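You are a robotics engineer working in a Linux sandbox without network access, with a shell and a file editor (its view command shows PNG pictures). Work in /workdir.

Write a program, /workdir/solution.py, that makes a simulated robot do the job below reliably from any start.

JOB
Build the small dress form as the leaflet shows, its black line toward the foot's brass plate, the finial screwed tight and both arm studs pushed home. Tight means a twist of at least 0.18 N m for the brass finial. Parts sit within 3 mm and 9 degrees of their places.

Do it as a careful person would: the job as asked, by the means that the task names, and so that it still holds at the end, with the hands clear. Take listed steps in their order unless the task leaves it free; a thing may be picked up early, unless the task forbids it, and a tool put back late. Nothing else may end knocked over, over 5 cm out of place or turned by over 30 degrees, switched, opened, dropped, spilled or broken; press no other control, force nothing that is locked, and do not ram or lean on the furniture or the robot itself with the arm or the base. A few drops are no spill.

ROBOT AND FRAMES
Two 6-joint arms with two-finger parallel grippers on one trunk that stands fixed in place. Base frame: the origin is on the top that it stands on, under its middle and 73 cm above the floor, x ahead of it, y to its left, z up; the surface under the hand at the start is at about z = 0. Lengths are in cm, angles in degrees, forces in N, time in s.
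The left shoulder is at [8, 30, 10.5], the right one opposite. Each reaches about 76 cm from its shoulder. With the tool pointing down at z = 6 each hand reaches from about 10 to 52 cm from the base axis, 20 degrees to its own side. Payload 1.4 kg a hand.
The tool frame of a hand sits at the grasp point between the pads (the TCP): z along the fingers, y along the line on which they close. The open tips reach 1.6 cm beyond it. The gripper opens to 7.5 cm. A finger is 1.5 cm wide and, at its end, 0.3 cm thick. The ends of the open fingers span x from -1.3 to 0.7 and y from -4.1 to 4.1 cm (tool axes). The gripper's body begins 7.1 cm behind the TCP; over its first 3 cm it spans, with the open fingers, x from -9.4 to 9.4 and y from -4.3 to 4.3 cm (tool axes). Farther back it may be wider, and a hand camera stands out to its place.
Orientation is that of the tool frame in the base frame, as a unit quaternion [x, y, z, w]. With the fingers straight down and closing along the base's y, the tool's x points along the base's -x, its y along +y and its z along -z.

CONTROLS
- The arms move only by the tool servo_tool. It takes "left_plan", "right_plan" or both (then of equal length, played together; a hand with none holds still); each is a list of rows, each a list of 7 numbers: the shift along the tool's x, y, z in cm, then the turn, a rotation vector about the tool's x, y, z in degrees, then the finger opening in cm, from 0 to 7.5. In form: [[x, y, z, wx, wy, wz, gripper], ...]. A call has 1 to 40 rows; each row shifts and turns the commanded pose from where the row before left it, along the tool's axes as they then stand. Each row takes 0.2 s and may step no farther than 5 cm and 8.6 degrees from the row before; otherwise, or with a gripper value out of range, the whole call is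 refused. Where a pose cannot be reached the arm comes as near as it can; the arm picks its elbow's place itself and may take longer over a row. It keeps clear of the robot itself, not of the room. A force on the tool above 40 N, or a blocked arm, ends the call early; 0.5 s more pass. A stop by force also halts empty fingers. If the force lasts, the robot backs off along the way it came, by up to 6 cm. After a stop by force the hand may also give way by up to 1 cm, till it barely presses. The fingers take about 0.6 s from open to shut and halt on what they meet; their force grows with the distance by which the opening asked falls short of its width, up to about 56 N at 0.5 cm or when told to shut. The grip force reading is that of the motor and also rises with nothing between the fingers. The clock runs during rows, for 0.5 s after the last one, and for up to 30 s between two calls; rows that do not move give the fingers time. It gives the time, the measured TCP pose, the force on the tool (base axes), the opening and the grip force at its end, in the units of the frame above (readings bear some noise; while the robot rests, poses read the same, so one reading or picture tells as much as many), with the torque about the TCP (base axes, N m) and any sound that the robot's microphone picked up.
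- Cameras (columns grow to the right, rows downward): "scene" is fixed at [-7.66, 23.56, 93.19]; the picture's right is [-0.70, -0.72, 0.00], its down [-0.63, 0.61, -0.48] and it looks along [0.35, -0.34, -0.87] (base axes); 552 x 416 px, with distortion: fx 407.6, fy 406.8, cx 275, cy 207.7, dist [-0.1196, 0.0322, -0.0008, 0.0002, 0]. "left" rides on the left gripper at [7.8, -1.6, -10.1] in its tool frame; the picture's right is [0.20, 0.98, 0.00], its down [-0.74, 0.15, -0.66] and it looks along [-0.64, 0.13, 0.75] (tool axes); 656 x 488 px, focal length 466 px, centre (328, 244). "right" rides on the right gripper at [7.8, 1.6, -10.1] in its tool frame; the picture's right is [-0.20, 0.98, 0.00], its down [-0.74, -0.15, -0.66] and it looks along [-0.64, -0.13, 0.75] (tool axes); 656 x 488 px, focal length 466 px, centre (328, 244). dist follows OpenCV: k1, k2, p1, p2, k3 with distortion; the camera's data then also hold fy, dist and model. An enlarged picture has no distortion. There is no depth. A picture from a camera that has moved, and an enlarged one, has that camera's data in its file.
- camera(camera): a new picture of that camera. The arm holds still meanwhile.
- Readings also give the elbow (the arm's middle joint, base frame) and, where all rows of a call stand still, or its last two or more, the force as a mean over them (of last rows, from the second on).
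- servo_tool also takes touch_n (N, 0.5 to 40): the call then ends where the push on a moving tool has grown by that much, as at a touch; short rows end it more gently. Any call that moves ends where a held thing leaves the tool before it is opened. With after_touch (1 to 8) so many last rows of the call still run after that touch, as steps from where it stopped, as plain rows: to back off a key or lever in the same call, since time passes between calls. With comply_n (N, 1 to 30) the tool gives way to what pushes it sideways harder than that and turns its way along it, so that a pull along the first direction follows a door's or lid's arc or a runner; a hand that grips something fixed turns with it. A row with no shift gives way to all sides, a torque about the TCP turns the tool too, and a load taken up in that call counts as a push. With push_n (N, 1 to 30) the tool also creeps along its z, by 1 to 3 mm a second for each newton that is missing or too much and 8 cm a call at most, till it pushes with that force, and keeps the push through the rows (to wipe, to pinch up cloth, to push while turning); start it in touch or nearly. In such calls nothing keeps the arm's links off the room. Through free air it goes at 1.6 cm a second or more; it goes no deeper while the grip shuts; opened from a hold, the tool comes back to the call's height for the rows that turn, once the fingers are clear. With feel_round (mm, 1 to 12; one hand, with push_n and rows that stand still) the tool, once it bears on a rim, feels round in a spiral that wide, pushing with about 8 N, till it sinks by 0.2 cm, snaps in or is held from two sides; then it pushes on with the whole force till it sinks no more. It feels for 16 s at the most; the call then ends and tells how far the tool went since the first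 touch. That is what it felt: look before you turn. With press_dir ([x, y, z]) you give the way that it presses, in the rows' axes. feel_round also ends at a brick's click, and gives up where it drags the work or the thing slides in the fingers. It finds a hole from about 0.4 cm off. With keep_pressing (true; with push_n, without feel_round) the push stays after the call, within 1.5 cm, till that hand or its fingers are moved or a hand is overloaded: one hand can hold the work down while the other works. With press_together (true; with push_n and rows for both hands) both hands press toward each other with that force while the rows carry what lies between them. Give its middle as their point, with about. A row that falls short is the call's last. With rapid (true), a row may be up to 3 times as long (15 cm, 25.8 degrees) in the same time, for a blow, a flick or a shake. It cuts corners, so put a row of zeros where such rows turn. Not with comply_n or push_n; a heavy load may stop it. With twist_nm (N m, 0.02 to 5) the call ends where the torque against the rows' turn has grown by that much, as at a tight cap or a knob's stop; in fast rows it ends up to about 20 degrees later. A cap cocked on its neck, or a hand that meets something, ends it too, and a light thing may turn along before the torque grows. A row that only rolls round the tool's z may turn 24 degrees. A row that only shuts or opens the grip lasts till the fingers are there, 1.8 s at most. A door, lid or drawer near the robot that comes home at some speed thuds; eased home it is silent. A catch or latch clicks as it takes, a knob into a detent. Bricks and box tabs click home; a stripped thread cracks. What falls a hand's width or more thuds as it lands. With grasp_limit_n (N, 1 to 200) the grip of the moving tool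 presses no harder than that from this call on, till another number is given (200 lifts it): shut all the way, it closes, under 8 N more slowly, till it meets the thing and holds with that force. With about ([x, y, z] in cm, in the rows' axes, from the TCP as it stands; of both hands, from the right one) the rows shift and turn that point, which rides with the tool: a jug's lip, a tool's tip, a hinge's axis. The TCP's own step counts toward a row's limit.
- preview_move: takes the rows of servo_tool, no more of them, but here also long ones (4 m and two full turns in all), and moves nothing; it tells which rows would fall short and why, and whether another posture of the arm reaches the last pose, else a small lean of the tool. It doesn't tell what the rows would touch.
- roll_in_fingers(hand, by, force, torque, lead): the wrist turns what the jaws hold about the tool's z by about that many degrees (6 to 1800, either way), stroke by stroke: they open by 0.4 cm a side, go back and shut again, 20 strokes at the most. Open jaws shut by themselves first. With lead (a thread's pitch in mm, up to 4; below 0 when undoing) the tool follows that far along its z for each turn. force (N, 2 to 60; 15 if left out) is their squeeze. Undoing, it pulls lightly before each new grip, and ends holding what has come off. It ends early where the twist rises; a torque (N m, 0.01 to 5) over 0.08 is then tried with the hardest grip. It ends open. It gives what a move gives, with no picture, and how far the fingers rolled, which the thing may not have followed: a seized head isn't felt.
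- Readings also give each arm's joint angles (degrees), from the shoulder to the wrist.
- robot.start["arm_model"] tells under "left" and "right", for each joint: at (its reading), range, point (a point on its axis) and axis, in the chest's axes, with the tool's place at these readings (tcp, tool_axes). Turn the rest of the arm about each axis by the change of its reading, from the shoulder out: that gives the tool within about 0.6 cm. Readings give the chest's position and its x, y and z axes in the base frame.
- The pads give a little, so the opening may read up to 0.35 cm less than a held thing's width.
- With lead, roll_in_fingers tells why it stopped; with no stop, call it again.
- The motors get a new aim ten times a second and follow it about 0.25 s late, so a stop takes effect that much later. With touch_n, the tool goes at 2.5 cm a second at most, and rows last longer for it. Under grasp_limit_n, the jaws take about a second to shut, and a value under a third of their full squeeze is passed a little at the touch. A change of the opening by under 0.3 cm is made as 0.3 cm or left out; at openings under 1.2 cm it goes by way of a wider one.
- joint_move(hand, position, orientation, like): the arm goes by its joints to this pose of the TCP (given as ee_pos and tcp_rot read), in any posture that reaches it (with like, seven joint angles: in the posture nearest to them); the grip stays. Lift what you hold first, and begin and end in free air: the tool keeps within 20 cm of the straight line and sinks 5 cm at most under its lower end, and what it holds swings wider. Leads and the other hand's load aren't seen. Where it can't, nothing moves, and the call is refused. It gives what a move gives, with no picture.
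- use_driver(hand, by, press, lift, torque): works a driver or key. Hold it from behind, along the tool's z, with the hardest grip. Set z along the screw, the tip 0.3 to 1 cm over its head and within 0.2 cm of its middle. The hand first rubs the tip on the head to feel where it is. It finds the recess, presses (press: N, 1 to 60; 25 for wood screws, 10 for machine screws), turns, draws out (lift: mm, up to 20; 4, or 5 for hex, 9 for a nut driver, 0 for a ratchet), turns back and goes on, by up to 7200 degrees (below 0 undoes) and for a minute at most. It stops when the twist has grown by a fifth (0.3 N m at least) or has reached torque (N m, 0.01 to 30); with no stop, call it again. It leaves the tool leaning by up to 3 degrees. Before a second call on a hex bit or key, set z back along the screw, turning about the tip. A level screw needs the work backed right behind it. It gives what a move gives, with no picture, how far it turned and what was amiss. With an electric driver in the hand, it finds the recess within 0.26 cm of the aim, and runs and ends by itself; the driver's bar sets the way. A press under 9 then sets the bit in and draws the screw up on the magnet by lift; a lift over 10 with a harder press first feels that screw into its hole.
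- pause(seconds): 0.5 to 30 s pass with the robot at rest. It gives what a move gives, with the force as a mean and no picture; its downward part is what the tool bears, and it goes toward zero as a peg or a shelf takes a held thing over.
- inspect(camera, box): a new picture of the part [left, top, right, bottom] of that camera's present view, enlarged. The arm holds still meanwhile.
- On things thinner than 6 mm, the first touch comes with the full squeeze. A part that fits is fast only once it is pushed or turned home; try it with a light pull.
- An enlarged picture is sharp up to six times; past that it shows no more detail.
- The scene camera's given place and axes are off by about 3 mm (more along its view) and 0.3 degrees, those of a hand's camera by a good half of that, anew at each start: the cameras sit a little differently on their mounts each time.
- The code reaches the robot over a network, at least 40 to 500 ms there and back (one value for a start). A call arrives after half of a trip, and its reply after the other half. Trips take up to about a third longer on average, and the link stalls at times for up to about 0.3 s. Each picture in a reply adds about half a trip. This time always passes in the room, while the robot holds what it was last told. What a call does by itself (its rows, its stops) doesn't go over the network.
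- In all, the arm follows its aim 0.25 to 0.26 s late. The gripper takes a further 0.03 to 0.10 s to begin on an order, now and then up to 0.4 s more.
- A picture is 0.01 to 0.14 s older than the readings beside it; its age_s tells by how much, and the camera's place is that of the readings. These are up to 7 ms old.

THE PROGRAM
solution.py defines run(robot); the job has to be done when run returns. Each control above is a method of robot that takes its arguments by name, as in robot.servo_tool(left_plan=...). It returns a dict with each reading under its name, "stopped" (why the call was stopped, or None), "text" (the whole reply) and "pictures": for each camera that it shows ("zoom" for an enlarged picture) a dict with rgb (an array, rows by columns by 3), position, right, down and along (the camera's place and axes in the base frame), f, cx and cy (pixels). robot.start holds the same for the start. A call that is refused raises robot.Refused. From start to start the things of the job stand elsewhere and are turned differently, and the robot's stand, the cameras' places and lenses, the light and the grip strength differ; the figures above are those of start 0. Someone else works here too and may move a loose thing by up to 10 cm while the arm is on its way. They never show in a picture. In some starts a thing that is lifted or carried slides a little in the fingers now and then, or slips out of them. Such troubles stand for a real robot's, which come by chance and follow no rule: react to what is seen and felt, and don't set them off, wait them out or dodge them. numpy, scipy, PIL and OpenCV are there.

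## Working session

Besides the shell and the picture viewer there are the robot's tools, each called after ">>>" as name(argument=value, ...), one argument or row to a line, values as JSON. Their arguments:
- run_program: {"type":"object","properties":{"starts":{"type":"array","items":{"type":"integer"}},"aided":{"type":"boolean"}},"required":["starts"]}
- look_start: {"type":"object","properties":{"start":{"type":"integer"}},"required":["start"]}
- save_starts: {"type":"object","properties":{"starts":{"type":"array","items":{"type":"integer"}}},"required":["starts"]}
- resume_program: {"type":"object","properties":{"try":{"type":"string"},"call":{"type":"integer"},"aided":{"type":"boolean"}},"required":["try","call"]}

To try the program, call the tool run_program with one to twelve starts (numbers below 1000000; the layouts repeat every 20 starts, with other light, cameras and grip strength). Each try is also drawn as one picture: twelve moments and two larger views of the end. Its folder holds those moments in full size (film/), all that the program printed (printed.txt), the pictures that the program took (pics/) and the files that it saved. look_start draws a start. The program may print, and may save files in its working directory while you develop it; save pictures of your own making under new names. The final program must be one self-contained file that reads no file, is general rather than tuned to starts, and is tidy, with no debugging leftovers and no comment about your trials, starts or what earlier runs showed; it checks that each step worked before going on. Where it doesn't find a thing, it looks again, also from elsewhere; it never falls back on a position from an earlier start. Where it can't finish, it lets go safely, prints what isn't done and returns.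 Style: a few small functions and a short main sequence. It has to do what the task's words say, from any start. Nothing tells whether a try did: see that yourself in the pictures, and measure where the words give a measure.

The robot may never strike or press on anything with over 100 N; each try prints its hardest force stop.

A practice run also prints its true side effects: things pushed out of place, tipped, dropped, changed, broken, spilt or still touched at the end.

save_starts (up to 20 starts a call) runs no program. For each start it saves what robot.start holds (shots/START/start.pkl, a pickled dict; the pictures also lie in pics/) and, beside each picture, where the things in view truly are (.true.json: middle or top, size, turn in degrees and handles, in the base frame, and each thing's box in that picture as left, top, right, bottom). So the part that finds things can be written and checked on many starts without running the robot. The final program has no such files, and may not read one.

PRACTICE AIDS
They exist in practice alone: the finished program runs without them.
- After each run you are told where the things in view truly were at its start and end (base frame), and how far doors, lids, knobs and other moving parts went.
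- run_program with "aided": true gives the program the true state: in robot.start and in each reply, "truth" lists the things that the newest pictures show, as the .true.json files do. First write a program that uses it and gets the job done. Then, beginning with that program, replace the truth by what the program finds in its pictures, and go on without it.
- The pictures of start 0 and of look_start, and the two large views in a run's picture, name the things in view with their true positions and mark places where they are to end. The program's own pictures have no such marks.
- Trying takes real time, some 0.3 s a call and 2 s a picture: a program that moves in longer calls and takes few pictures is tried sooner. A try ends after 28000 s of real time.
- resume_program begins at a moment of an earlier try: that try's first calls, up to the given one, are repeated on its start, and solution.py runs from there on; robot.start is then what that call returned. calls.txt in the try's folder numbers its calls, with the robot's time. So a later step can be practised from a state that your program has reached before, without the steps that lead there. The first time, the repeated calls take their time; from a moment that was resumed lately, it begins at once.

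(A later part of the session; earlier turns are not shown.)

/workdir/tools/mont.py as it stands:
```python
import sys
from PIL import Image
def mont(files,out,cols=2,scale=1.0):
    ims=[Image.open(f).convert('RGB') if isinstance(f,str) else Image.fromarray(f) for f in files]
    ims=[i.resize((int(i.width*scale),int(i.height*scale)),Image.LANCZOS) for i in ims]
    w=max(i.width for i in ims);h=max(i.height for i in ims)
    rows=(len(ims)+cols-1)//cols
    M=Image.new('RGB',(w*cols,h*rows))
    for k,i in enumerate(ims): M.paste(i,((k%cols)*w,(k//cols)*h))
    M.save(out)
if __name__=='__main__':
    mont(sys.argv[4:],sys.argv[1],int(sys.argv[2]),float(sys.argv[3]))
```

```bash
cd /workdir && cut -c1-220 runs/054_start185/log.txt | head -120 | grep -v '^sight\|^ cost' | tail -60; ls runs/054_start185 | head -80
```

```text
  blob [54.4  9.2] 1.03 [('hem plate', 0, 0.0), ('hip', 0, 0.0), ('waist', 0, 0.0)]
  blob [53.6 -2. ] 1.03 [('bust', 0, 0.27), ('neck', 0, 0.27), ('rib', 0, 0.27)]
  blob [ 16.8 -76.4] 0.70 [('neck', 0, 0.29), ('stem', 0, 0.0), ('neck plate', 0, 0.0)]
seen foot 0.82 [24.88  0.23 -0.11]
seen holder 0.65 [ 33.39 -17.41  -0.07]
seen bust 0.63 [44.89 24.94  0.05]
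seen hip 0.73 [47.79 38.58  0.12]
seen rib 0.82 [16.34 14.93  0.03]
seen waist 0.63 [ 43.37 -29.23   0.09]
seen neck plate 0.81 [ 25.81 -41.02  -0.05]
seen stem 0.74 [ 28.96 -31.42  -0.03]
seen finial 0.67 [ 39.57 -39.18  -0.01]
seen neck 0.82 [10.45 -0.29  0.01]
  blob [ 32.8 -17.2] 5.04 [('holder', 0, 0.66), ('foot', 0, 0.0)]
  blob [48.8 38. ] 3.28 [('hip', 0, 0.73), ('bust', 0, 0.46), ('rib', 0, 0.3)]
  blob [  1.6 -60.4] 3.13 [('foot', 0, 0.0), ('holder', 0, 0.0), ('hem plate', 0, 0.0)]
  blob [ 43.6 -30. ] 2.60 [('waist', 0, 0.64), ('foot', 0, 0.0), ('holder', 0, 0.0)]
  blob [24. 36.] 2.51 [('shoulder', 0, 0.72), ('bust', 0, 0.31), ('foot', 0, 0.0)]
  blob [33.6 22.8] 2.29 [('hem plate', 0, 0.73), ('shoulder', 0, 0.29), ('bust', 0, 0.28)]
  blob [45.2 26.8] 1.90 [('bust', 0, 0.54), ('hip', 0, 0.38), ('waist', 0, 0.36)]
  blob [ 18.  -77.2] 1.72 [('neck', 0, 0.27), ('rib', 0, 0.09), ('shoulder', 0, 0.08)]
  blob [24.8 -4.4] 1.71 [('hip', 0, 0.28), ('bust', 0, 0.17), ('hem plate', 0, 0.0)]
  blob [ 28.8 -31.2] 1.54 [('stem', 0, 0.67), ('neck plate', 0, 0.46), ('finial', 0, 0.03)]
  blob [10.4 -0.4] 1.43 [('neck', 0, 0.82), ('finial', 0, 0.08), ('hem plate', 0, 0.0)]
  blob [38. 64.] 1.36 [('hem plate', 0, 0.0), ('hip', 0, 0.0), ('waist', 0, 0.0)]
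  blob [30. 64.] 1.33 [('hem plate', 0, 0.0), ('hip', 0, 0.0), ('waist', 0, 0.0)]
  blob [ 24.4 -59.2] 1.26 [('hem plate', 0, 0.0), ('hip', 0, 0.0), ('waist', 0, 0.0)]
  blob [ 52.4 -15.2] 0.63 [('stem', 0, 0.0), ('neck', 0, 0.0), ('neck plate', 0, 0.0)]
seen holder 0.66 [ 33.39 -17.41  -0.07]
seen hip 0.73 [47.8  38.58  0.11]
seen waist 0.64 [ 43.38 -29.24   0.09]
seen shoulder 0.72 [24.07 35.72  0.04]
seen hem plate 0.73 [32.74 20.84  0.01]
seen bust 0.54 [44.89 24.94  0.05]
seen stem 0.67 [ 28.99 -31.47  -0.04]
seen neck 0.82 [10.45 -0.29  0.01]
missing []
mount left 0.64 [-0.13  0.18  0.08]
mount left 0.61 [-0.12  0.17  0.07]
mount right 0.66 [ 0.1  -0.01 -0.04]
mount right 0.65 [ 0.11 -0.01 -0.06]
CK 01 107 220.20
site 5.32 [26.  2.] 78.00
move foot left 1.00 1.11 inf [26.  2.]
locate 1 foot 0.71 0.75 [-0.02  0.01 -0.02] [ 0.24  1.16 -0.32]
   settle 0.46 0.84
   settle 0.10 0.11
   settle 0.23 0.24
   settle 0.08 0.32
at [ 0.02 -0.08 -0.02] [ 0.    0.21 -0.24] [ 0.32  0.74  0.17 -0.03  0.51  0.41]
shut foot 3.01
hold 2 foot 0.73 0.61 3.01 [ 0.18 -0.04  0.09] [0.23 1.38 0.07]
locate 3 foot 0.67 0.73 [-0.07  0.14  0.04] [0.61 0.65 0.09]
CK 02 149 299.20
locate 4 holder 0.52 0.66 [ 0.19 -0.28  0.05] [-0.17  0.75  0.32]
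locate 5 holder 0.44 0.45 [ 0.32 -0.87 -0.16] [-0.12  0.84  5.  ]
   settle 0.45 0.44
   settle 0.18 0.46
   settle 0.14 0.15
at [ 0.02 -0.05  0.13] [ 0.13  0.07 -0.04] [-0.16  0.69 -0.8  -0.36 -0.07 -0.37]
calls.txt
ck_01.pkl
ck_02.pkl
ck_took_column.pkl
f001.jpg
f002.jpg
f003.jpg
f004.jpg
f005.jpg
f006.jpg
f007.jpg
f008.jpg
f009.jpg
f010.jpg
f011.jpg
f012.jpg
f013.jpg
f014.jpg
f015.jpg
f016.jpg
film
film.png
log.txt
pics
printed.txt
solution.py
t1left.pkl
t1left.png
t1right.pkl
t1right.png
t1scene.pkl
t1scene.png
t2left.pkl
t2left.png
t2right.pkl
t2right.png
t2scene.pkl
t2scene.png
t3left.pkl
t3left.png
t3right.pkl
t3right.png
t3scene.pkl
t3scene.png
t4left.pkl
t4left.png
t4right.pkl
t4right.png
t4scene.pkl
t4scene.png
```

```bash
cd /workdir && awk '/CK 02/{p=1} p' runs/054_start185/log.txt | cut -c1-220 | grep -v '  blob' | head -70; sed -n 185,210p runs/054_start185/calls.txt | cut -c1-200
```

```text
CK 02 149 299.20
locate 4 holder 0.52 0.66 [ 0.19 -0.28  0.05] [-0.17  0.75  0.32]
locate 5 holder 0.44 0.45 [ 0.32 -0.87 -0.16] [-0.12  0.84  5.  ]
   settle 0.45 0.44
   settle 0.18 0.46
   settle 0.14 0.15
at [ 0.02 -0.05  0.13] [ 0.13  0.07 -0.04] [-0.16  0.69 -0.8  -0.36 -0.07 -0.37]
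shut column 0.94
vantage right holder 4.23 [-19.01 -18.14 140.72  41.52 -50.3  -66.68]
locate 6 holder 0.61 0.80 [-0.28  1.25 -0.05] [ 0.28  1.06 -4.17]
locate 7 holder 0.63 0.82 [ 0.21 -0.59 -0.01] [0.39 1.21 0.98]
drawn column right 1.43 moved -0.01
locate 8 holder 0.66 0.85 [-0.02  0.07 -0.  ] [0.41 1.24 0.44]
drawn column right 3.17 moved -0.02
hold 9 column 0.57 0.30 0.94 [-0.06  0.34  0.16] [0.61 0.21 0.21]
CK took column 184 342.00
join left column [[-1, 1], [-1, -1], [1, 1], [1, -1]] 47.02
vantage right foot 3.62 [ 68.25 -54.61 147.26  34.9    7.14  74.73]
  tri 10 column 0.66 0.30 [-0.12 -0.01 -0.1  -0.14  0.17 -0.06]
  tri 11 column 0.41 0.32 [ 0.54  0.63 -0.12  0.01 -0.96  0.06]
  tri 12 column 0.43 0.32 [ 0.47  0.25 -0.27  0.34 -0.89  0.22]
  tri 13 foot 0.00 0.00 [0. 0. 0. 0. 0. 0.]
  tri 14 foot 0.70 0.82 [-0.18 -0.57 -0.11 -0.09  1.35 -0.09]
  tri 15 foot 0.70 0.30 [ 0.11 -0.31 -0.11  0.05  1.07 -0.1 ]
   settle 1.59 3.36
   ! left 368.80 ['stopped in row 8 (left hand): the held thing left the tool; the commanded pose is now the measured one']
TROUBLE 1 204 369.50 left arm: stopped in row 8 (left hand): the held thing left the tool; the commanded pose is now the measured one < set_column join mate settle play
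hand search left 21 15 ['column']
hand search left 6 4 ['column']
hand search right 2 2 ['column']
hand search left 69 44 ['column']
hand search left 88 6 ['column']
seen stem 0.55 [ 29.44 -31.79  -0.52]
hand search left 82 10 ['column']
hand search right 72 5 ['column']
hand search right 67 7 ['column']
hand search left 60 8 ['column']
hand search left 52 3 ['column']
hand search right 49 2 ['column']
seen neck plate 0.77 [ 25.83 -41.4   -0.25]
hand search right 47 3 ['column']
hand search left 44 4 ['column']
hand search left 40 2 ['column']
hand search right 38 4 ['column']
hand search right 34 5 ['column']
seen waist 0.69 [ 42.62 -28.77   0.08]
hand search left 29 2 ['column']
hand search left 27 3 ['column']
hand search right 24 7 ['column']
hand search right 17 3 ['column']
hand search left 14 1 ['column']
hand search left 13 1 ['column']
hand search right 12 4 ['column']
hand search right 8 2 ['column']
TROUBLE 2 342 765.60 cannot find the column < recover find_again
vantage left column 3.79 [-37.89 -38.66 142.78  18.15  29.48 -22.15]
look over 16 column [0.] 
TROUBLE 3 353 779.50 the column is not where it was < stand_up look_over
seen holder 0.52 [59.6  18.56  0.01]
hand search left 21 17 ['column']
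hand search left 4 4 ['column']
hand search left 69 40 ['column']
seen bust 0.68 [44.89 25.09 -0.34]
seen shoulder 0.70 [24.35 35.86  0.03]
hand search left 87 9 ['column']
hand search left 78 8 ['column']
hand search right 70 4 ['column']
hand search right 66 6 ['column']
hand search left 60 7 ['column']
hand search left 53 2 ['column']
185 342.1 s camera
186 343.0 s preview_move
187 347.5 s servo_tool
188 347.7 s preview_move
189 351.1 s servo_tool
190 351.3 s camera
191 351.6 s preview_move
192 353.4 s servo_tool
193 353.9 s preview_move
194 358.8 s servo_tool
195 358.9 s preview_move
196 360.6 s servo_tool
197 360.7 s camera
198 360.9 s camera
199 362.4 s preview_move
200 363.7 s servo_tool
201 363.8 s preview_move
202 366.1 s servo_tool
203 366.2 s preview_move
204 368.8 s servo_tool
205 369.5 s joint_move
206 369.7 s camera
207 370.1 s camera
208 370.6 s camera
209 371.0 s preview_move
210 371.9 s servo_tool
```

```bash
cd /workdir && cat src/arm.py
```

```text
# ---------------------------------------------------------------- free space

# Upright blocks that bound each thing: middle x, y, half length, half width, corner radius, bottom, top.
BLOCKS = {
    "foot": [(0, 0, 6.8, 6.8, 6.8, 0, 1.4), (0, 0, 1.7, 1.5, 0, 0, 3.4)],
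    "column": [(0, 0, 0.7, 0.5, 0, 0, 25.3), (0, 0, 1.4, 1.4, 1.4, 2, 2.4)],
    "holder": [(0, 0, 5, 6, 0, 0, 0.8), (0, 3, 1.7, 1.5, 0, 0, 2.9), (0, -3.8, 2, 1, 0, 0, 5)],
    "stem": [(0, 0, 1.65, 1.65, 1.65, 0, 3.8)],
    "hem plate": [(0, 0, 4.4, 2.9, 2.7, 0, 0.8)],
    "hip": [(0, 0.2, 4.35, 2.9, 2.7, 0, 3.6)],
    "waist": [(0, 0, 4, 2.65, 2.5, 0, 3.2)],
    "rib": [(0, -0.2, 3.6, 2.5, 2.4, 0, 2)],
    "bust": [(0, -0.4, 4, 2.85, 2.5, 0, 2.6)],
    "shoulder": [(0, 0, 4, 2.55, 2.3, 0, 2.4), (0, 0, 2.5, 1.7, 1.6, 0, 3.4)],
    "neck": [(0, 0, 1.45, 1.45, 1.45, 0, 1.7)],
    "neck plate": [(0, 0, 1.7, 1.7, 1.7, 0, 0.8)],
    "finial": [(0, 0, 1.35, 1.35, 1.35, 0, 2.7)],
    "stud 1": [(0, 0, 1.05, 1.05, 1.05, 1.6, 2.85), (0, 0, 0.35, 0.35, 0.35, 0, 1.6)],
    "stud 2": [(0, 0, 1.05, 1.05, 1.05, 1.6, 2.85), (0, 0, 0.35, 0.35, 0.35, 0, 1.6)],
}
ROBOT_BLOCKS = [(0, 0, 5.5, 5.5, 5.5, 0, 14), (-8, 0, 10, 3.5, 3.5, 0, 90),
                (6.4, 30, 6, 6, 6, 0, 14.2), (6.4, -30, 6, 6, 6, 0, 14.2),
                (5, 30, 4.7, 11, 2, 0, 6.2), (5, -30, 4.7, 11, 2, 0, 6.2)]
# Balls that fill a finger (y from its pad outward) and the gripper's body: x, y, z, radius.
FINGER_BALLS = np.array([
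    (-0.1, 0.1, 1.0, 0.6), (-0.1, 0.1, 0, 0.7), (-1.2, 0.1, 0, 0.6), (-0.2, 0.2, -1.4, 0.8), (-2.1, 0.2, -1.4, 0.7),
    (-0.4, 0.6, -3, 1.0), (-3.0, 0.6, -3, 1.0), (-0.7, 1.2, -5.3, 1.4), (-3, 1.2, -5.3, 1.4), (-5.5, 1.2, -5.3, 1.4),
    (-8.2, 1.2, -6.6, 1.5), (-0.7, 1.2, -8, 1.5), (-4.4, 1.2, -8, 1.5), (-8.2, 1.2, -8.5, 1.5)])
BODY_BALLS = np.array([(x, y, -8.8, 1.8) for x in (-1, -4.4, -7.8) for y in (-2.8, 0, 2.8)] + [(-4.4, 0, -12.5, 3.4)])
TRAVEL_ROOM = 2.0
RANDOM = np.random.default_rng(0)


def hand_balls(hand, opening):
    side = 1 if hand == "right" else -1
    finger = FINGER_BALLS + [0, opening / 2, 0, 0]
    stalk = np.linspace((-1, 0.4 * side, -12.6, 0.8), (7, 1.6 * side, -11.4, 0.8), 5)
    return np.vstack([finger, finger * [1, -1, 1, 1], BODY_BALLS, stalk, [(8.7, 1.8 * side, -11.1, 1.8)]])


def thing_balls(name):
    balls = []
    for x, y, a, b, corner, low, high in BLOCKS[name]:
        radius = min(b, (high - low) / 2)
        for z in np.linspace(low + radius, high - radius, int((high - low) / 2) + 1):
            middles = ring(z, a - radius, b - radius, 2 if corner else SQUARE)[::48 if a - radius < 0.3 else 3]
            balls += [(*middle, radius) for middle in middles + [x, y, 0]]
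    return np.array(balls)


def link_balls(hand, q):
    """Middles of the balls that fill an arm's links; the first four are the upper arm's."""
    shoulder, elbow, wrist, root, _ = chain(hand, q)
    plane = rot(2, q[..., 0])
    knee = elbow + plane @ rot(1, q[..., 1:3].sum(-1)) @ [-6.0, 0, 3]
    motor = root + plane @ rot(1, q[..., 1:4].sum(-1)) @ [-5.5, 0, 0]
    upper = [shoulder + (elbow - shoulder) * t for t in (0.2, 0.45, 0.7, 1)]
    fore = [knee + (wrist - knee) * t for t in (0, 0.25, 0.5, 0.75, 1)]
    return np.stack(upper + fore + [root, motor], -2), np.array([4, 4, 4.5, 5.5, 6, 6, 6, 6, 6, 5, 5])


def block_distance(points, block):
    x, y, a, b, corner, low, high = block
    dx, dy = np.abs(points[..., 0] - x) - a + corner, np.abs(points[..., 1] - y) - b + corner
    flat = np.hypot(np.maximum(dx, 0), np.maximum(dy, 0)) + np.minimum(np.maximum(dx, dy), 0) - corner
    dz = np.maximum(points[..., 2] - high, low - points[..., 2])
    return np.hypot(np.maximum(flat, 0), np.maximum(dz, 0)) + np.minimum(np.maximum(flat, dz), 0)


def leaflet_distance(points):
    """Distance from the leaning leaflet, from the wall behind it and from the far side of the aisle along the table."""
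    x, y, z = np.moveaxis(points, -1, 0)
    board = np.maximum(block_distance(points, (0, 0, 21, 9.7, 0, 0, 26.5)), 0.495 * z - 0.869 * (y + 9.7))
    return np.min([board, 11 - 0.04 * np.abs(x) - y, y + 87], 0)


def free_space(places, points, skip=()):
    """Distance of points from the robot's fixed parts and from the things at their places."""
    room = np.min([block_distance(points, block) for block in ROBOT_BLOCKS], 0)
    for name, place in places.items():
        if name not in skip:
            local = (points - place[:3, 3]) @ place[:3, :3]
            near = [leaflet_distance(local)] if name == "leaflet" else [block_distance(local, b) for b in BLOCKS[name]]
            room = np.minimum(room, np.min(near, 0))
    return room


# ---------------------------------------------------------------- arms

class Trouble(Exception):
    """A step did not work out."""


class OutOfReach(Trouble):
    """A move was not begun because the arm could not follow it."""


def tool_pose(position, heading, tilt, lean=0.0):
    """The tool with its fingers swung up from straight down by tilt, toward heading."""
    return pose(position, rot(2, heading) @ rot(0, lean) @ rot(1, 180 - np.asarray(tilt)))


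class Arm:
    """One arm, moved in true tool poses. Its joints are springs, so a force is asked for as a bend of them."""

    GAINS = np.array([80.0, 80, 80, 10, 10, 10])
    FRICTION = np.array([0.7, 1.1, 1.5, 1.5, 1.4, 0.9])

    def __init__(self, robot, hand, places):
        self.robot, self.hand, self.places = robot, hand, places
        self.other = None
        self.reply = robot.start
        self.opening = self.width
        self.errors, self.doubt, self.leeway = np.zeros(9), 2.5, 0.0
        self.hazards, self.barred = [], []
        self.given_mount = self.mount = None
        self.held, self.hold, self.load, self.weight = None, None, {}, 0.0
        self.bias, self.force = np.zeros(6), np.zeros(6)
        self.command = self.read
        self.posture = self.q

    @property
    def read(self):
        turned = Rotation.from_quat(self.reply[self.hand + "_tcp_rot"]).as_matrix()
        return pose(self.reply[self.hand + "_ee_pos"], turned)

    @property
    def q(self):
        return inverse(self.hand, self.read)[0]

    @property
    def tool(self):
        return self.tool_at(self.q)

    @property
    def aim(self):
        return self.tool_at(self.posture)

    @property
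    def width(self):
        return self.reply[self.hand + "_grip_width"]

    def joints(self, tools):
        q, reach = inverse(self.hand, pose(-self.errors[6:]) @ tools)
        q = q - self.errors[:6]
        return q, np.minimum(reach, np.minimum(q - Q_LOW, Q_HIGH - q).min(-1))

    def tool_at(self, q, errors=None):
        """The true tool pose for joint readings; errors are the joints' zero errors and a shift of the base."""
        errors = self.errors if errors is None else errors
        return pose(errors[6:]) @ forward(self.hand, q + errors[:6])

    def hides(self, eye, points, q=None):
        middles, radii = self.balls(self.q if q is None else q)
        return near_sight_lines(eye, points, middles, radii + 0.7).any(0)

    def screen(self):
        """A test for the sight lines that the hand and its load block as they stand now."""
        hand = Mesh([*finger_solids(self.width - 0.15), box(-4.3, 0, 5.2, 4.5, -15, -7)])
        load, local = {self.held: self.hold} if self.held else {}, inv(self.tool)

        def blocked(eye, points, skip):
            eye, points = apply(local, eye)[0], apply(local, points)
            return hand.hides(eye, points) | behind_things(load, eye, points, skip)

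        return blocked

    def look(self):
        """A view through the hand's camera, with the joint readings that it was taken at."""
        view = View(self.robot.camera(camera=self.hand)["pictures"][self.hand])
        if self.mount is None:
            self.given_mount = self.mount = inv(self.read) @ view.camera
        view.q = inverse(self.hand, view.camera @ inv(self.given_mount))[0]
        view.camera = self.tool_at(view.q) @ self.mount
        screens = self.screen(), self.other.screen(), partial(behind_things, self.places)
        view.blocked = lambda *sight: np.any([screen(*sight) for screen in screens], 0)
        return view

    def balls(self, q, opening=None):
        """Middles and radii of balls that fill the links, the hand and its load."""
        balls = hand_balls(self.hand, self.width if opening is None else opening)
        for name, at in self.load.items() if self.held else ():
            load = thing_balls(name)
            balls = np.vstack([balls, np.c_[apply(self.hold @ at, load[:, :3]), load[:, 3]]])
        links, radii = link_balls(self.hand, q)
        middles = np.concatenate([links + self.errors[6:], apply(self.tool_at(q), balls[:, :3])], -2)
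        return middles, np.r_[radii, balls[:, 3]]

    def room(self, q, opening=None, skip=(), low=False, alone=False):
        """Least gap to anything for each posture; low lets the fingertips and the load reach the table."""
        points, radii = self.balls(q, opening)
        room = (free_space(self.places, points[:, 2:], skip) - radii[2:]).min(1) + self.leeway
        height = points[..., 2] - radii
        for x, y, top in self.hazards:
            room = np.minimum(room, (block_distance(points[:, 3:], (x, y, 3, 3, 0, 0, top)) - radii[3:]).min(1))
        for posture in self.barred:
            room = np.minimum(room, np.abs(q - posture).max(1) / 4 - 1)
        if low:
            height = height + 3.0 * (apply(inv(self.tool_at(q)), points)[..., 2] > -4.5)
        own = np.linalg.norm(points[:, 11:, None] - points[:, None, :4], axis=-1) - radii[11:, None] - radii[:4]
        room = np.minimum(np.minimum(room, height.min(1)) - self.doubt, own.min((1, 2)) - 0.4)
        return room if alone else np.minimum(room, self.apart(q, self.other.q, opening) - 1.0)

    def apart(self, q, other_q, opening=None):
        """Gap to the other arm for each posture."""
        (points, radii), (others, sizes) = self.balls(q, opening), self.other.balls(other_q)
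        return ((cdist(points.reshape(-1, 3), others) - sizes).min(1).reshape(points.shape[:2]) - radii).min(1)

    def fits(self, tools, room=0.5, spare=5.0, **how):
        """Which of the tool poses are in reach and clear of everything."""
        q, reach = self.joints(tools)
        good = reach > spare
        if good.any():
            good[good] = self.room(q[good], **how) > room
        return good

    def anchor(self):
        """Make the robot's commanded pose known again by sending it to where the arm stands."""
        self.posture = np.clip(self.q, Q_LOW + 1, Q_HIGH - 1)
        self.command = forward(self.hand, self.posture)
        quaternion = Rotation.from_matrix(self.command[:3, :3]).as_quat()
        try:
            self.reply = self.robot.joint_move(hand=self.hand, position=self.command[:3, 3].tolist(),
                                               orientation=quaternion.tolist())
        except self.robot.Refused:
            self.command = self.read
        self.bias, self.force = np.zeros(6), np.zeros(6)

    def rows(self, commands):
        rows, last = [], self.command
        for command in commands:
            shift, angle = gap(last, command)
            count = int(max(shift / 4.9, angle / 8.4)) + 1
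            for step in between(last, command, np.arange(1, count + 1) / count):
                row = inv(last) @ step
                rows.append(([*row[:3, 3].tolist(), *rotvec(row).tolist(), float(self.opening)], step))
                last = step
        return rows

    def play(self, commands, **options):
        rows = self.rows(commands)
        for first in range(0, len(rows), 40):
            plan, ends = zip(*rows[first:first + 40])
            plan = {self.hand + "_plan": list(plan)}
            preview = self.robot.preview_move(**plan)["text"]
            if "short" in preview:
                dev_log("PREVIEW", preview[:130], quiet=True)  #dev
                if "body" in preview:
                    row = int(re.search(r"row (\d+)", preview)[1])
                    self.barred.append(inverse(self.hand, ends[row - 1])[0])
                self.anchor()
                raise OutOfReach(f"the {self.hand} arm cannot go that way")
            self.reply = self.other.reply = self.robot.servo_tool(**plan, **options)
            self.command = pose(ends[-1][:3, 3], turn(rotvec(ends[-1])))
            dev_reply(self)  #dev
            stopped, short = self.reply["stopped"], "short" in self.reply["text"]
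            if stopped or short:
                self.anchor()
            if stopped or short and len(rows) > 1:
                raise Trouble(f"{self.hand} arm: {stopped or 'a move fell short'}")

    def bent(self, q, force):
        """The command that holds the arm at q while the tool bears its load and gives this force."""
        torque = jacobian(self.hand, q).T @ (force + [0, 0, self.weight, 0, 0, 0])
        return forward(self.hand, np.clip(q + self.bias + np.degrees(torque / self.GAINS), Q_LOW + 1, Q_HIGH - 1))

    def course(self, legs):
        commands = []
        for tool, force, count in legs:
            force = np.r_[force, np.zeros(6)][:6]
            shift, angle = gap(self.aim, tool)
            shares = np.linspace(0, 1, max(count, int(shift / 2.5) + 1, int(angle / 6) + 1) + 1)[1:]
            q, reach = self.joints(between(self.aim, tool, shares))
            if reach.min() < -3:
                raise OutOfReach(f"the {self.hand} arm cannot reach along that line")
            commands += [self.bent(a, self.force + (force - self.force) * s) for a, s in zip(q, shares)]
            self.posture, self.force = q[-1], force
        return commands

    def go(self, *legs):
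        """Move along straight legs, each a tool pose, the force to give there and the least number of rows."""
        self.play(self.course(legs))

    def settle(self, before, tool, within=0.12, tries=4):
        """Come in to a pose until the readings agree. Each joint comes from one side, so that its friction repeats."""
        self.go((before, 0, 3))
        q = self.joints(tool)[0]
        away = self.posture - q + np.sign(self.posture - q) * self.FRICTION
        self.posture = q
        for attempt in range(tries):
            if attempt:
                self.trim()
            self.play([self.bent(q + share * away, self.force) for share in (0.7, 1, 1, 0.7, 0.45, 0.25, 0.1, 0)])
            shift, angle = gap(tool, self.tool)
            dev_log("   settle", shift, angle, quiet=True)  #dev
            if shift < within and angle < 7 * within:
                return

    def trim(self):
        """Add to later commands what the joints have lagged behind this one."""
        self.bias = np.clip(self.bias + self.posture - self.q, -5, 5)

    def jaws(self, opening, force=200.0):
        if 0 < opening == self.opening:
            return
        self.opening = min(opening, 7.5)
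        self.play([self.command], grasp_limit_n=force)

    def passable(self, a, b, ends, upright):
        q = np.linspace(a, b, int(np.abs(a - b).max() / 2.5) + 2)
        if self.held and (self.tool_at(q) @ self.hold @ np.r_[upright[0], 0])[:, 2].min() < upright[1]:
            return False
        need = np.min([room - 0.2 + 0.06 * np.abs(q - end).max(1) for end, room in ends], 0)
        need = np.minimum(need, TRAVEL_ROOM)
        return all((self.room(q[k::4]) > need[k::4]).all() for k in (1, 3, 2, 0) if k < len(q))

    def route(self, goal, direct):
        """Postures that lead clear of everything from here to the goal, by two random trees."""
        start = self.posture
        ends = list(zip((start, goal), self.room(np.array([start, goal]))))
        if ends[1][1] < -1.1 - self.doubt:
            dev_log("goal blocked", self.hand, ends[1][1], goal)  #dev
            raise OutOfReach(f"something is in the {self.hand} arm's way")
        upright = None
        if self.held:
            up = (self.aim @ self.hold)[2, :3]
            last = (self.tool_at(goal) @ self.hold)[2, :3] @ up
            upright = up, min(last - 0.02, 0.98 if self.held in ("foot", "holder") else 0.8)
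        if direct and self.passable(start, goal, ends, upright):
            return [start, goal]
        trees = [[start]], [[goal]]
        for attempt in range(60):
            q = start + (goal - start) * RANDOM.uniform(-0.2, 1.2, (30, 1)).clip(0, 1)
            jolt = RANDOM.normal(size=(30, 6)) * [15, 20, 20, 10, 5, 8] * min(0.6 + attempt / 12, 2.5)
            jolt[:, 3] -= jolt[:, 1] + jolt[:, 2]
            q = np.clip(q + jolt, Q_LOW + [4, 4, 36, 4, 12, 4], Q_HIGH - [4, 4, 4, 4, 12, 4])
            q = q[(self.room(q) > TRAVEL_ROOM) & (np.abs(self.joints(self.tool_at(q))[0] - q).max(1) < 1)]
            for node in q[:8]:
                paths = []
                for tree in trees:
                    near = [tree[0]] + sorted(tree[1:], key=lambda path: np.linalg.norm(path[-1] - node))[:2]
                    path = next((p for p in near if self.passable(p[-1], node, ends, upright)), None)
                    if path:
                        tree.append(path + [node])
                        paths.append(path)
                if len(paths) == 2:
                    return paths[0] + [node] + paths[1][::-1]
        raise OutOfReach(f"no free way for the {self.hand} arm")

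    def travel(self, tool, tries=3):
        """Go to a tool pose round whatever is in the way."""
        goal, reach = self.joints(tool)
        if reach < -1:
            raise OutOfReach(f"the {self.hand} arm does not reach there")
        way = self.route(goal, tries == 3)
        self.bias, self.force = np.zeros(6), np.zeros(6)
        commands = []
        for a, b in zip(way, way[1:]):
            poses = forward(self.hand, np.linspace(a, b, 11))
            shift, angle = gap(poses[:-1], poses[1:])
            count = int(10 * max(shift.max() / 4.2, angle.max() / 7.5) * (1.4 if self.held else 1)) + 3
            pace = np.minimum(np.minimum(np.arange(1, count + 1), np.arange(count, 0, -1)), 3)
            commands += [self.bent(a + (b - a) * s, self.force) for s in np.cumsum(pace) / pace.sum()]
        self.posture = way[-1]
        try:
            self.play(commands + commands[-1:])
        except OutOfReach:
            dev_log("way", np.array(way), quiet=True)  #dev
            if tries == 1:
                raise
            self.travel(tool, tries - 1)
```

```bash
cd /workdir && cat src/hand.py
```

```text
# ---------------------------------------------------------------- taking and setting down

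WEIGHTS = {"foot": 11.5, "column": 3.0, "holder": 1.5, "hip": 0.8, "finial": 0.8}
NEAR = (0.8, 0.8, 0.2, 0.6, 0.6, 4)
IN_HAND = (0.5, 0.5, 0.3, 1.5, 1.5, 1.5)
Grip = namedtuple("Grip", "arm grasp opening cost")


class Lost(Trouble):
    """A thing is not where it was believed to be."""

    def __init__(self, name):
        super().__init__(f"the {name} is not where it was")
        self.name = name


def backed(tool, distance=6.0):
    return tool @ up(-distance)


def nearby(view, place, turns=(0,), depths=(0, -0.8, 0.8)):
    """Guesses round a pose: nearer, farther and turned."""
    ray = (place[:3, 3] - view.eye) / np.linalg.norm(place[:3, 3] - view.eye)
    return [nudge(place, place[:3, 3], np.r_[depth * ray * [1, 1, 0], 0, 0, by]) for depth in depths for by in turns]


def locate(arm, name, spread=NEAR):
    """Measure a thing's place with the hand's camera, together with what it sits on or carries."""
    view, group = arm.look(), company(arm.places, name)
    name = next(iter(group))
    before, rigid = arm.places[name], {name: np.eye(4)} if name == "foot" else group
    turns = (0,) if name in ROUND and pitch_of(before) < 45 else (0, -8, 8, -16, 16, -24, -32)[:7 if name == "foot" else 3]
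    found = fit([view], joined(rigid), nearby(view, before, turns), 2, spread, rigid)
    dev_fit(view, name, found, joined(rigid), rigid)  #dev
    dev_log("locate", NF[0], name, found.score, found.seen, found.pose[:3, 3] - before[:3, 3], rotvec(found.pose @ inv(before)), quiet=True)  #dev
    if found.seen > 0.1 or not arm.held:
        if found.score + 0.1 * (name in DIM_EDGED) < 0.45:
            raise Lost(name)
        put(arm.places, group, pose(found.pose[:3, 3], rot(2, rotvec(found.pose @ inv(before))[2]) @ before[:3, :3]))
    return view


def swing(by):
    """A turn about the line between the pads."""
    return up(1.2) @ pose(rotation=rot(1, by)) @ up(-1.2)


def swing_scores(arm, view, swings, reach=1.0):
    loads = arm.tool @ swing(swings) @ arm.hold
    return np.array([fit([view], MESHES[arm.held], [load], reach, IN_HAND, (arm.held,)).score for load in loads])


def look_at_load(arm, side=None):
    """A view of the load. It can swing between the pads, which shows a little in this view and well in one from the side."""
    if arm.width < 0.5:
        raise Lost(arm.held)
    view, swings = arm.look(), np.arange(-69, 70, 3) if side else np.arange(-30, 31, 6)
    scores, doubts = swing_scores(arm, view, swings), 0.08 * (swings != 0) + np.abs(swings) / 400
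    if side:
        scores, doubts = gaussian_filter1d(scores + 2 * swing_scores(arm, side, swings, 1.5), 1.3) / 3, np.abs(swings) / 500
    best = np.argmax(scores - doubts)
    if swings[best]: dev_log("swung", arm.held, swings[best], bool(side), scores[best], scores[swings == 0], quiet=True)  #dev
    if scores[best] > 0.5:
        arm.hold = swing(swings[best]) @ arm.hold
    return view


def check_hold(arm):
    """Measure how the load sits in the fingers."""
    view = look_at_load(arm)
    tool = arm.tool_at(view.q)
    found = fit([view], MESHES[arm.held], nearby(view, tool @ arm.hold, depths=(0, -0.4, 0.4)), 1, IN_HAND, (arm.held,))
    dev_fit(view, arm.held, found)  #dev
    dev_log("hold", NF[0], arm.held, found.score, found.seen, arm.width, found.pose[:3, 3] - (tool @ arm.hold)[:3, 3], rotvec(found.pose @ inv(tool @ arm.hold)), quiet=True)  #dev
    if found.score > 0.4:
        arm.hold = inv(tool) @ found.pose


def look_down_at(arm, name, tool):
    """Locate a thing from higher up than a flat grip would see it."""
    heading, point = np.degrees(np.arctan2(tool[1, 2], tool[0, 2])), arm.places[name][:3, 3] + [0, 0, 2]
    tools = np.array([backed(tool_pose(point, heading + by, tilt), distance)
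                      for tilt in (40, 30, 20) for distance in (8, 11, 14) for by in (0, 15, -15)])
    for tool in tools[arm.fits(tools, room=1.5)][:1]:
        arm.travel(tool)
        locate(arm, name)


def close_on(grip, name):
    arm = grip.arm
    rest(arm.other)
    arm.jaws(grip.opening)
    if name == "column":
        look_down_at(arm, name, arm.places[name] @ grip.grasp)
    arm.travel(backed(arm.places[name] @ grip.grasp))
    locate(arm, name)
    tool = arm.places[name] @ grip.grasp
    arm.settle(backed(tool, 3), backed(tool, 1.5), 0.35)
    if name in STUDS:
        locate(arm, name)
        tool = arm.places[name] @ grip.grasp
    arm.settle(backed(tool, 1.5), tool, 0.18)
    dev_log("at", (inv(tool) @ arm.tool)[:3, 3], rotvec(inv(tool) @ arm.tool), arm.bias, quiet=True)  #dev
    shut_on(arm, name)
    arm.hold[1, 3] = inv(grip.grasp)[1, 3]


def shut_on(arm, name):
    """Shut gently first, so that a thing that is not caught squarely is not flung away."""
    arm.jaws(0, 6)
    arm.jaws(0)
    dev_log("shut", name, arm.width, quiet=True)  #dev
    arm.load = company(arm.places, name) if name == "holder" else {name: np.eye(4)}
    arm.held, arm.hold, arm.weight = name, inv(arm.tool) @ arm.places[name], WEIGHTS.get(name, 0.3)
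    arm.force[2] = -arm.weight
    for member in arm.load:
        del arm.places[member]


def pin_holder(arm, keep_off):
    """Press the holder to the table with shut fingertips, if that can be done clear of the other hand's poses."""
    x, y, heading, tilt = RANDOM.uniform((-4, -5, 0, -25), (4, 5, 360, 48), (4000, 4)).T
    tools = arm.places["holder"] @ backed(tool_pose(np.c_[x, y, np.full(len(x), 0.8)], heading, tilt), 1.6)
    costs = strain(arm, up(np.array([1, 5])) @ tools[:, None], 0, ()) + np.abs(tilt) / 50
    good = np.flatnonzero(costs < np.inf)
    for tool in keep_off:
        apart = arm.apart(arm.joints(tools[good])[0], arm.other.joints(tool)[0], 0)
        costs[good] += np.where(apart > 2, 6 / apart.clip(1, 8), np.inf)
    dev_log("pin", costs.min(), (costs < np.inf).sum(), quiet=True)  #dev
    if costs.min() < np.inf:
        tool = tools[costs.argmin()]
        arm.jaws(0)
        arm.travel(up(5) @ tool)
        arm.go((up(1) @ tool, 0, 4))
        arm.trim()
        arm.go((tool, 0, 3), (tool, (0, 0, -8), 6))
        return arm


def unpin(arm):
    if arm.force[2] < 0:
        arm.go((arm.aim, 0, 5), (up(5) @ arm.aim, 0, 5))
        rest(arm)


def pull(arm, name, attempt):
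    """Rock a part outward while the other hand watches the holder, or after two attempts pins it.

    If the holder comes along, it is pushed back. Returns how far the part has come out."""
    def seat():
        with suppress(Lost):
            locate(eye, "holder", IN_HAND)
        return arm.places["holder"] @ RACKED[name]

    part, axis = arm.tool @ arm.hold, arm.places["holder"][:3, :3] @ RACKED[name][:3, 2].round()
    pivot = part[:3, 3] + axis
    level = nudge(arm.aim, pivot, np.r_[0, 0, 0, np.degrees(np.cross(part[:3, 2], axis))])
    way = [level, pose(4 * axis) @ level, pose(4 * axis + [0, 0, 6]) @ level]
    watch = "holder", pivot, lambda sights: 4 * np.abs(sights @ axis), way
    eye = attempt > 1 and pin_holder(arm.other, way[:2]) or vantage([arm.other], *watch) or arm
    rocks = (2, 3, 4.5)[attempt % 3] * np.array([(1, 0), (0, 1), (-1, 0), (0, -1), (0, 0)]) @ part[:3, :2].T
    first = seat()
    for stage in range(4):
        arm.go(*[(nudge(level, pivot, np.r_[0.25 * (5 * stage + k) * axis, rock]), (0, 0, -1), 3)
                 for k, rock in enumerate(rocks, 1)])
        moved = (seat() - first)[:3, 3] @ axis
        drawn = (arm.tool @ arm.hold - part)[:3, 3] @ axis - moved
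        dev_log("drawn", name, eye.hand, drawn, "moved", moved, quiet=True)  #dev
        if drawn > 2.8:
            break
        if moved > 0.8 and drawn < 1.4:
            arm.go((pose(drawn * axis) @ level, 0, 8))
            break
    unpin(arm.other)
    put(arm.places, company(arm.places, "holder"), settled("holder", arm.places["holder"]))
    return drawn


def draw_out(grip, name):
    """Ease a part out of the light holder. A grip too far in pinches the holder as well; one too far out slips off."""
    arm, racked = grip.arm, company(grip.arm.places, name)[name]
    out, drawn, empty = 0.3, 0.0, 0
    for attempt in range(9):
        if not arm.held:
            close_on(grip._replace(grasp=up(out) @ grip.grasp), name)
        if arm.width > 0.5:
            out, drawn = out + 0.15, drawn + pull(arm, name, attempt - empty)
        else:
            out, drawn, empty = out - 0.2, 0.0, empty + 1
        if empty == 3:
            raise Lost(name)
        if drawn > 2.4:
            return
        if drawn < 0.8:
            let_go(arm, grip.opening, arm.places["holder"] @ racked)
            arm.go((backed(arm.aim), 0, 5))
            drawn = 0.0
    raise Trouble(f"the {name} does not come out of the holder")


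def take(grip, name):
    arm = grip.arm
    if name in RACKED and "holder" in company(arm.places, name):
        draw_out(grip, name)
    else:
        close_on(grip, name)
    if arm.width < 0.5:
        let_go(arm, grip.opening, arm.tool @ arm.hold)
        raise Lost(name)
    arm.go((up(1) @ arm.aim, 0, 4), (up(3.5 if name == "column" else 6) @ arm.aim, 0, 5))
    check_hold(arm)


def let_go(arm, opening, place):
    arm.go((arm.aim, (0, 0, -arm.weight), 2))
    arm.jaws(opening)
    put(arm.places, arm.load, place)
    arm.force[2] += arm.weight
    arm.held, arm.weight = None, 0.0


def unrolled(name, grasp):
    """The grasp for setting down: a stud's is turned about its axis until the fingers open level."""
    roll = np.degrees(np.arctan(grasp[0, 1] / grasp[1, 1])) if name in STUDS and abs(grasp[2, 1]) < 0.7 else 0
    return pose(rotation=rot(2, roll)) @ grasp


def set_down(grip, place):
    arm, name = grip.arm, grip.arm.held
    arm.hold = inv(unrolled(name, inv(arm.hold)))
    tool = place @ inv(arm.hold)
    rest(arm.other)
    arm.travel(up(6) @ tool)
    arm.go((up(1.5) @ tool, 0, 4))
    arm.trim()
    arm.go((tool, 0, 4), (up(-0.1) @ tool, (0, 0, -arm.weight - 1), 3))
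    let_go(arm, arm.width + 0.7, settled(name, arm.tool @ arm.hold))
    arm.jaws(grip.opening)
    arm.go((backed(tool), 0, 5))
    locate(arm, name)


def outlook(arm, name, point, awkward, keep_off=(), cut_off=(), count=12000):
    """The cost and posture of the best place for a hand's camera to see a point on a thing.

    awkward rates the directions of sight; keep_off holds tool poses that the other arm is going to take,
    cut_off postures to which there is no way."""
    azimuth, dip, roll, distance = RANDOM.uniform((0, 10, 0, 20), (360, 68, 360, 52), (count, 4)).T
    sights = rot(2, azimuth) @ rot(1, 90 + dip)
    cameras = pose(point - sights[:, :, 2] * distance[:, None], sights @ rot(2, roll) @ rot(0, -14))
    q, reach = arm.joints(cameras @ inv(arm.mount))
    cost = awkward(sights[:, :, 2]) + np.abs(dip - 32) / 20 + distance / 12 + np.abs(q - arm.posture).max(1) / 200
    for posture in cut_off:
        cost[np.abs(q - posture)[:, :3].max(1) < 25] = np.inf
    good = np.flatnonzero((reach > 8) & (cost < 10))
    good = good[arm.room(q[good], 7.5, alone=True) > 3]
    for tool in keep_off:
        good = good[arm.apart(q[good], arm.other.joints(tool)[0], 7.5) > 7]
    for k in good[np.argsort(cost[good])]:
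        if not behind_things(arm.places, cameras[k, :3, 3], point[None], company(arm.places, name))[0]:
            return cost[k], q[k]
    return np.inf, None


def vantage(arms, *wish):
    """Take the hand with the best outlook there; returns its arm, or None if neither has one."""
    cut_off = []
    for count in (25000, 100000, 100000, 100000):
        options = [(*outlook(arm, *wish, cut_off=cut_off, count=count), arm) for arm in arms]
        cost, q, arm = min(options, key=lambda option: option[0])
        dev_log("NO vantage" if q is None else "vantage", arm.hand, wish[0], cost, q, quiet=True)  #dev
        if q is None:
            continue
        if arm.other in arms:
            rest(arm.other)
        with suppress(OutOfReach):
            arm.travel(arm.tool_at(q))
            arm.jaws(7.5)
            return arm
        cut_off.append(q)


def watching(worker, mouth, tools):
    """The wish to see a mouth on the form across the line of sight of the hand that works there in these poses."""
    point = apply(mouth, [0, 0, 1])[0]
    along = unit(point - (tools[0] @ worker.mount)[:3, 3])
    return "foot", point, lambda sights: 3 * np.abs(sights @ along) + 6 * (sights @ mouth[:3, 2]).clip(0), tools


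def find_line(cell, name):
    """Look at a slice's long side until it is clear where its black line is; returns whether it is."""
    for _ in range(4):
        place = cell.places[name]
        arm = vantage(cell.arms, name, place[:3, 3] + [0, 0, 1], lambda sights: 14 * (1 - np.abs(sights @ place[:3, 1]))**2)
        if not arm:
            break
        view = locate(arm, name)
        place = cell.places[name]
        turned = place @ pose([0, 2 * BLOCKS[name][0][1], 0], rot(2, 180))
        front_shows = apply(inv(place), view.eye)[0, 1] < 0
        vote = line_vote(view, name, place) if front_shows else -line_vote(view, name, turned)
        dev_log("line", name, front_shows, vote, OPT[-1:] and OPT[-1][0][0], quiet=vote > 0)  #dev
        if vote > 0:
            return True
        if vote < 0:
            cell.places[name] = turned
    return False


def triangulate(views, places, point, least=0.36, through=(), reach=1.6):
    """How some things have moved together, from several views, each trusted across its line of sight to a point."""
    mesh, guess = joined({name: pose(-point) @ place for name, place in places.items()}), pose(point)
    stiffness, pull = np.diag(1 / np.square(IN_HAND)), np.zeros(6)
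    for whole in views:
        view = copy(whole)
        view.blocked = lambda eye, points, skip: whole.blocked(eye, points, skip) | (cdist(points, [point])[:, 0] > 8)
        found = fit([view], mesh, nearby(view, guess, depths=(0, -0.7, 0.7)), reach, IN_HAND, (*places, *through))
        step = np.r_[found.pose[:3, 3] - point, rotvec(found.pose)]
        dev_fit(view, next(iter(places)), found, mesh, (*places, *through))  #dev
        dev_log("  tri", NF[0], next(iter(places)), found.score, found.seen, step, quiet=True)  #dev
        if found.score > least:
            along = np.outer(*[unit(point - view.eye)] * 2)
            trust = block_diag((np.eye(3) - along) / 0.05**2 + along / 0.5**2, (np.eye(3) - along) / 2**2 + along / 0.6**2)
            stiffness, pull = stiffness + trust, pull + trust @ step
    if not pull.any():
        raise Lost(next(iter(places)))
    return nudge(np.eye(4), point, np.linalg.solve(stiffness, pull))


def stack(places):
    """The column with what is on it, or the bare foot."""
    return {name: places[name] for name in list(company(places, "foot"))[1:] or ["foot"]}


def tie(view, places):
    """Correct a view's camera by where it shows things whose places are trusted."""
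    point = next(iter(places.values()))[:3, 3]
    for reach, least in ((3, 0.3), (0.8, 0.42)):
        moved = triangulate([view], places, point, least, reach=reach)
        view.camera = pose(point - apply(moved, point)[0]) @ view.camera


def both_views(arm, side_on=False):
    """Views through both hands' cameras, tied together by the load, whose hold is measured anew."""
    other = arm.other.look()
    own = look_at_load(arm, other if side_on else None)
    load = arm.tool @ arm.hold
    load = triangulate([own], {arm.held: load}, load[:3, 3]) @ load
    arm.hold = inv(arm.tool) @ load
    with suppress(Lost):
        tie(other, {arm.held: load})
        return own, other
    return own,


def line_up(arm, mouth, *earlier):
    """Where a mouth on the form really is."""
    return triangulate(both_views(arm) + earlier, stack(arm.places), mouth[:3, 3], 0.32) @ mouth
```

```bash
cd /workdir && R=runs/054_start185 && python3 tools/mont.py v/a.png 3 0.75 $R/f009.jpg $R/f010.jpg $R/f011.jpg $R/f012.jpg $R/f013.jpg $R/f014.jpg $R/f015.jpg $R/t1left.png $R/t1right.png
```

```text
(no output)
```

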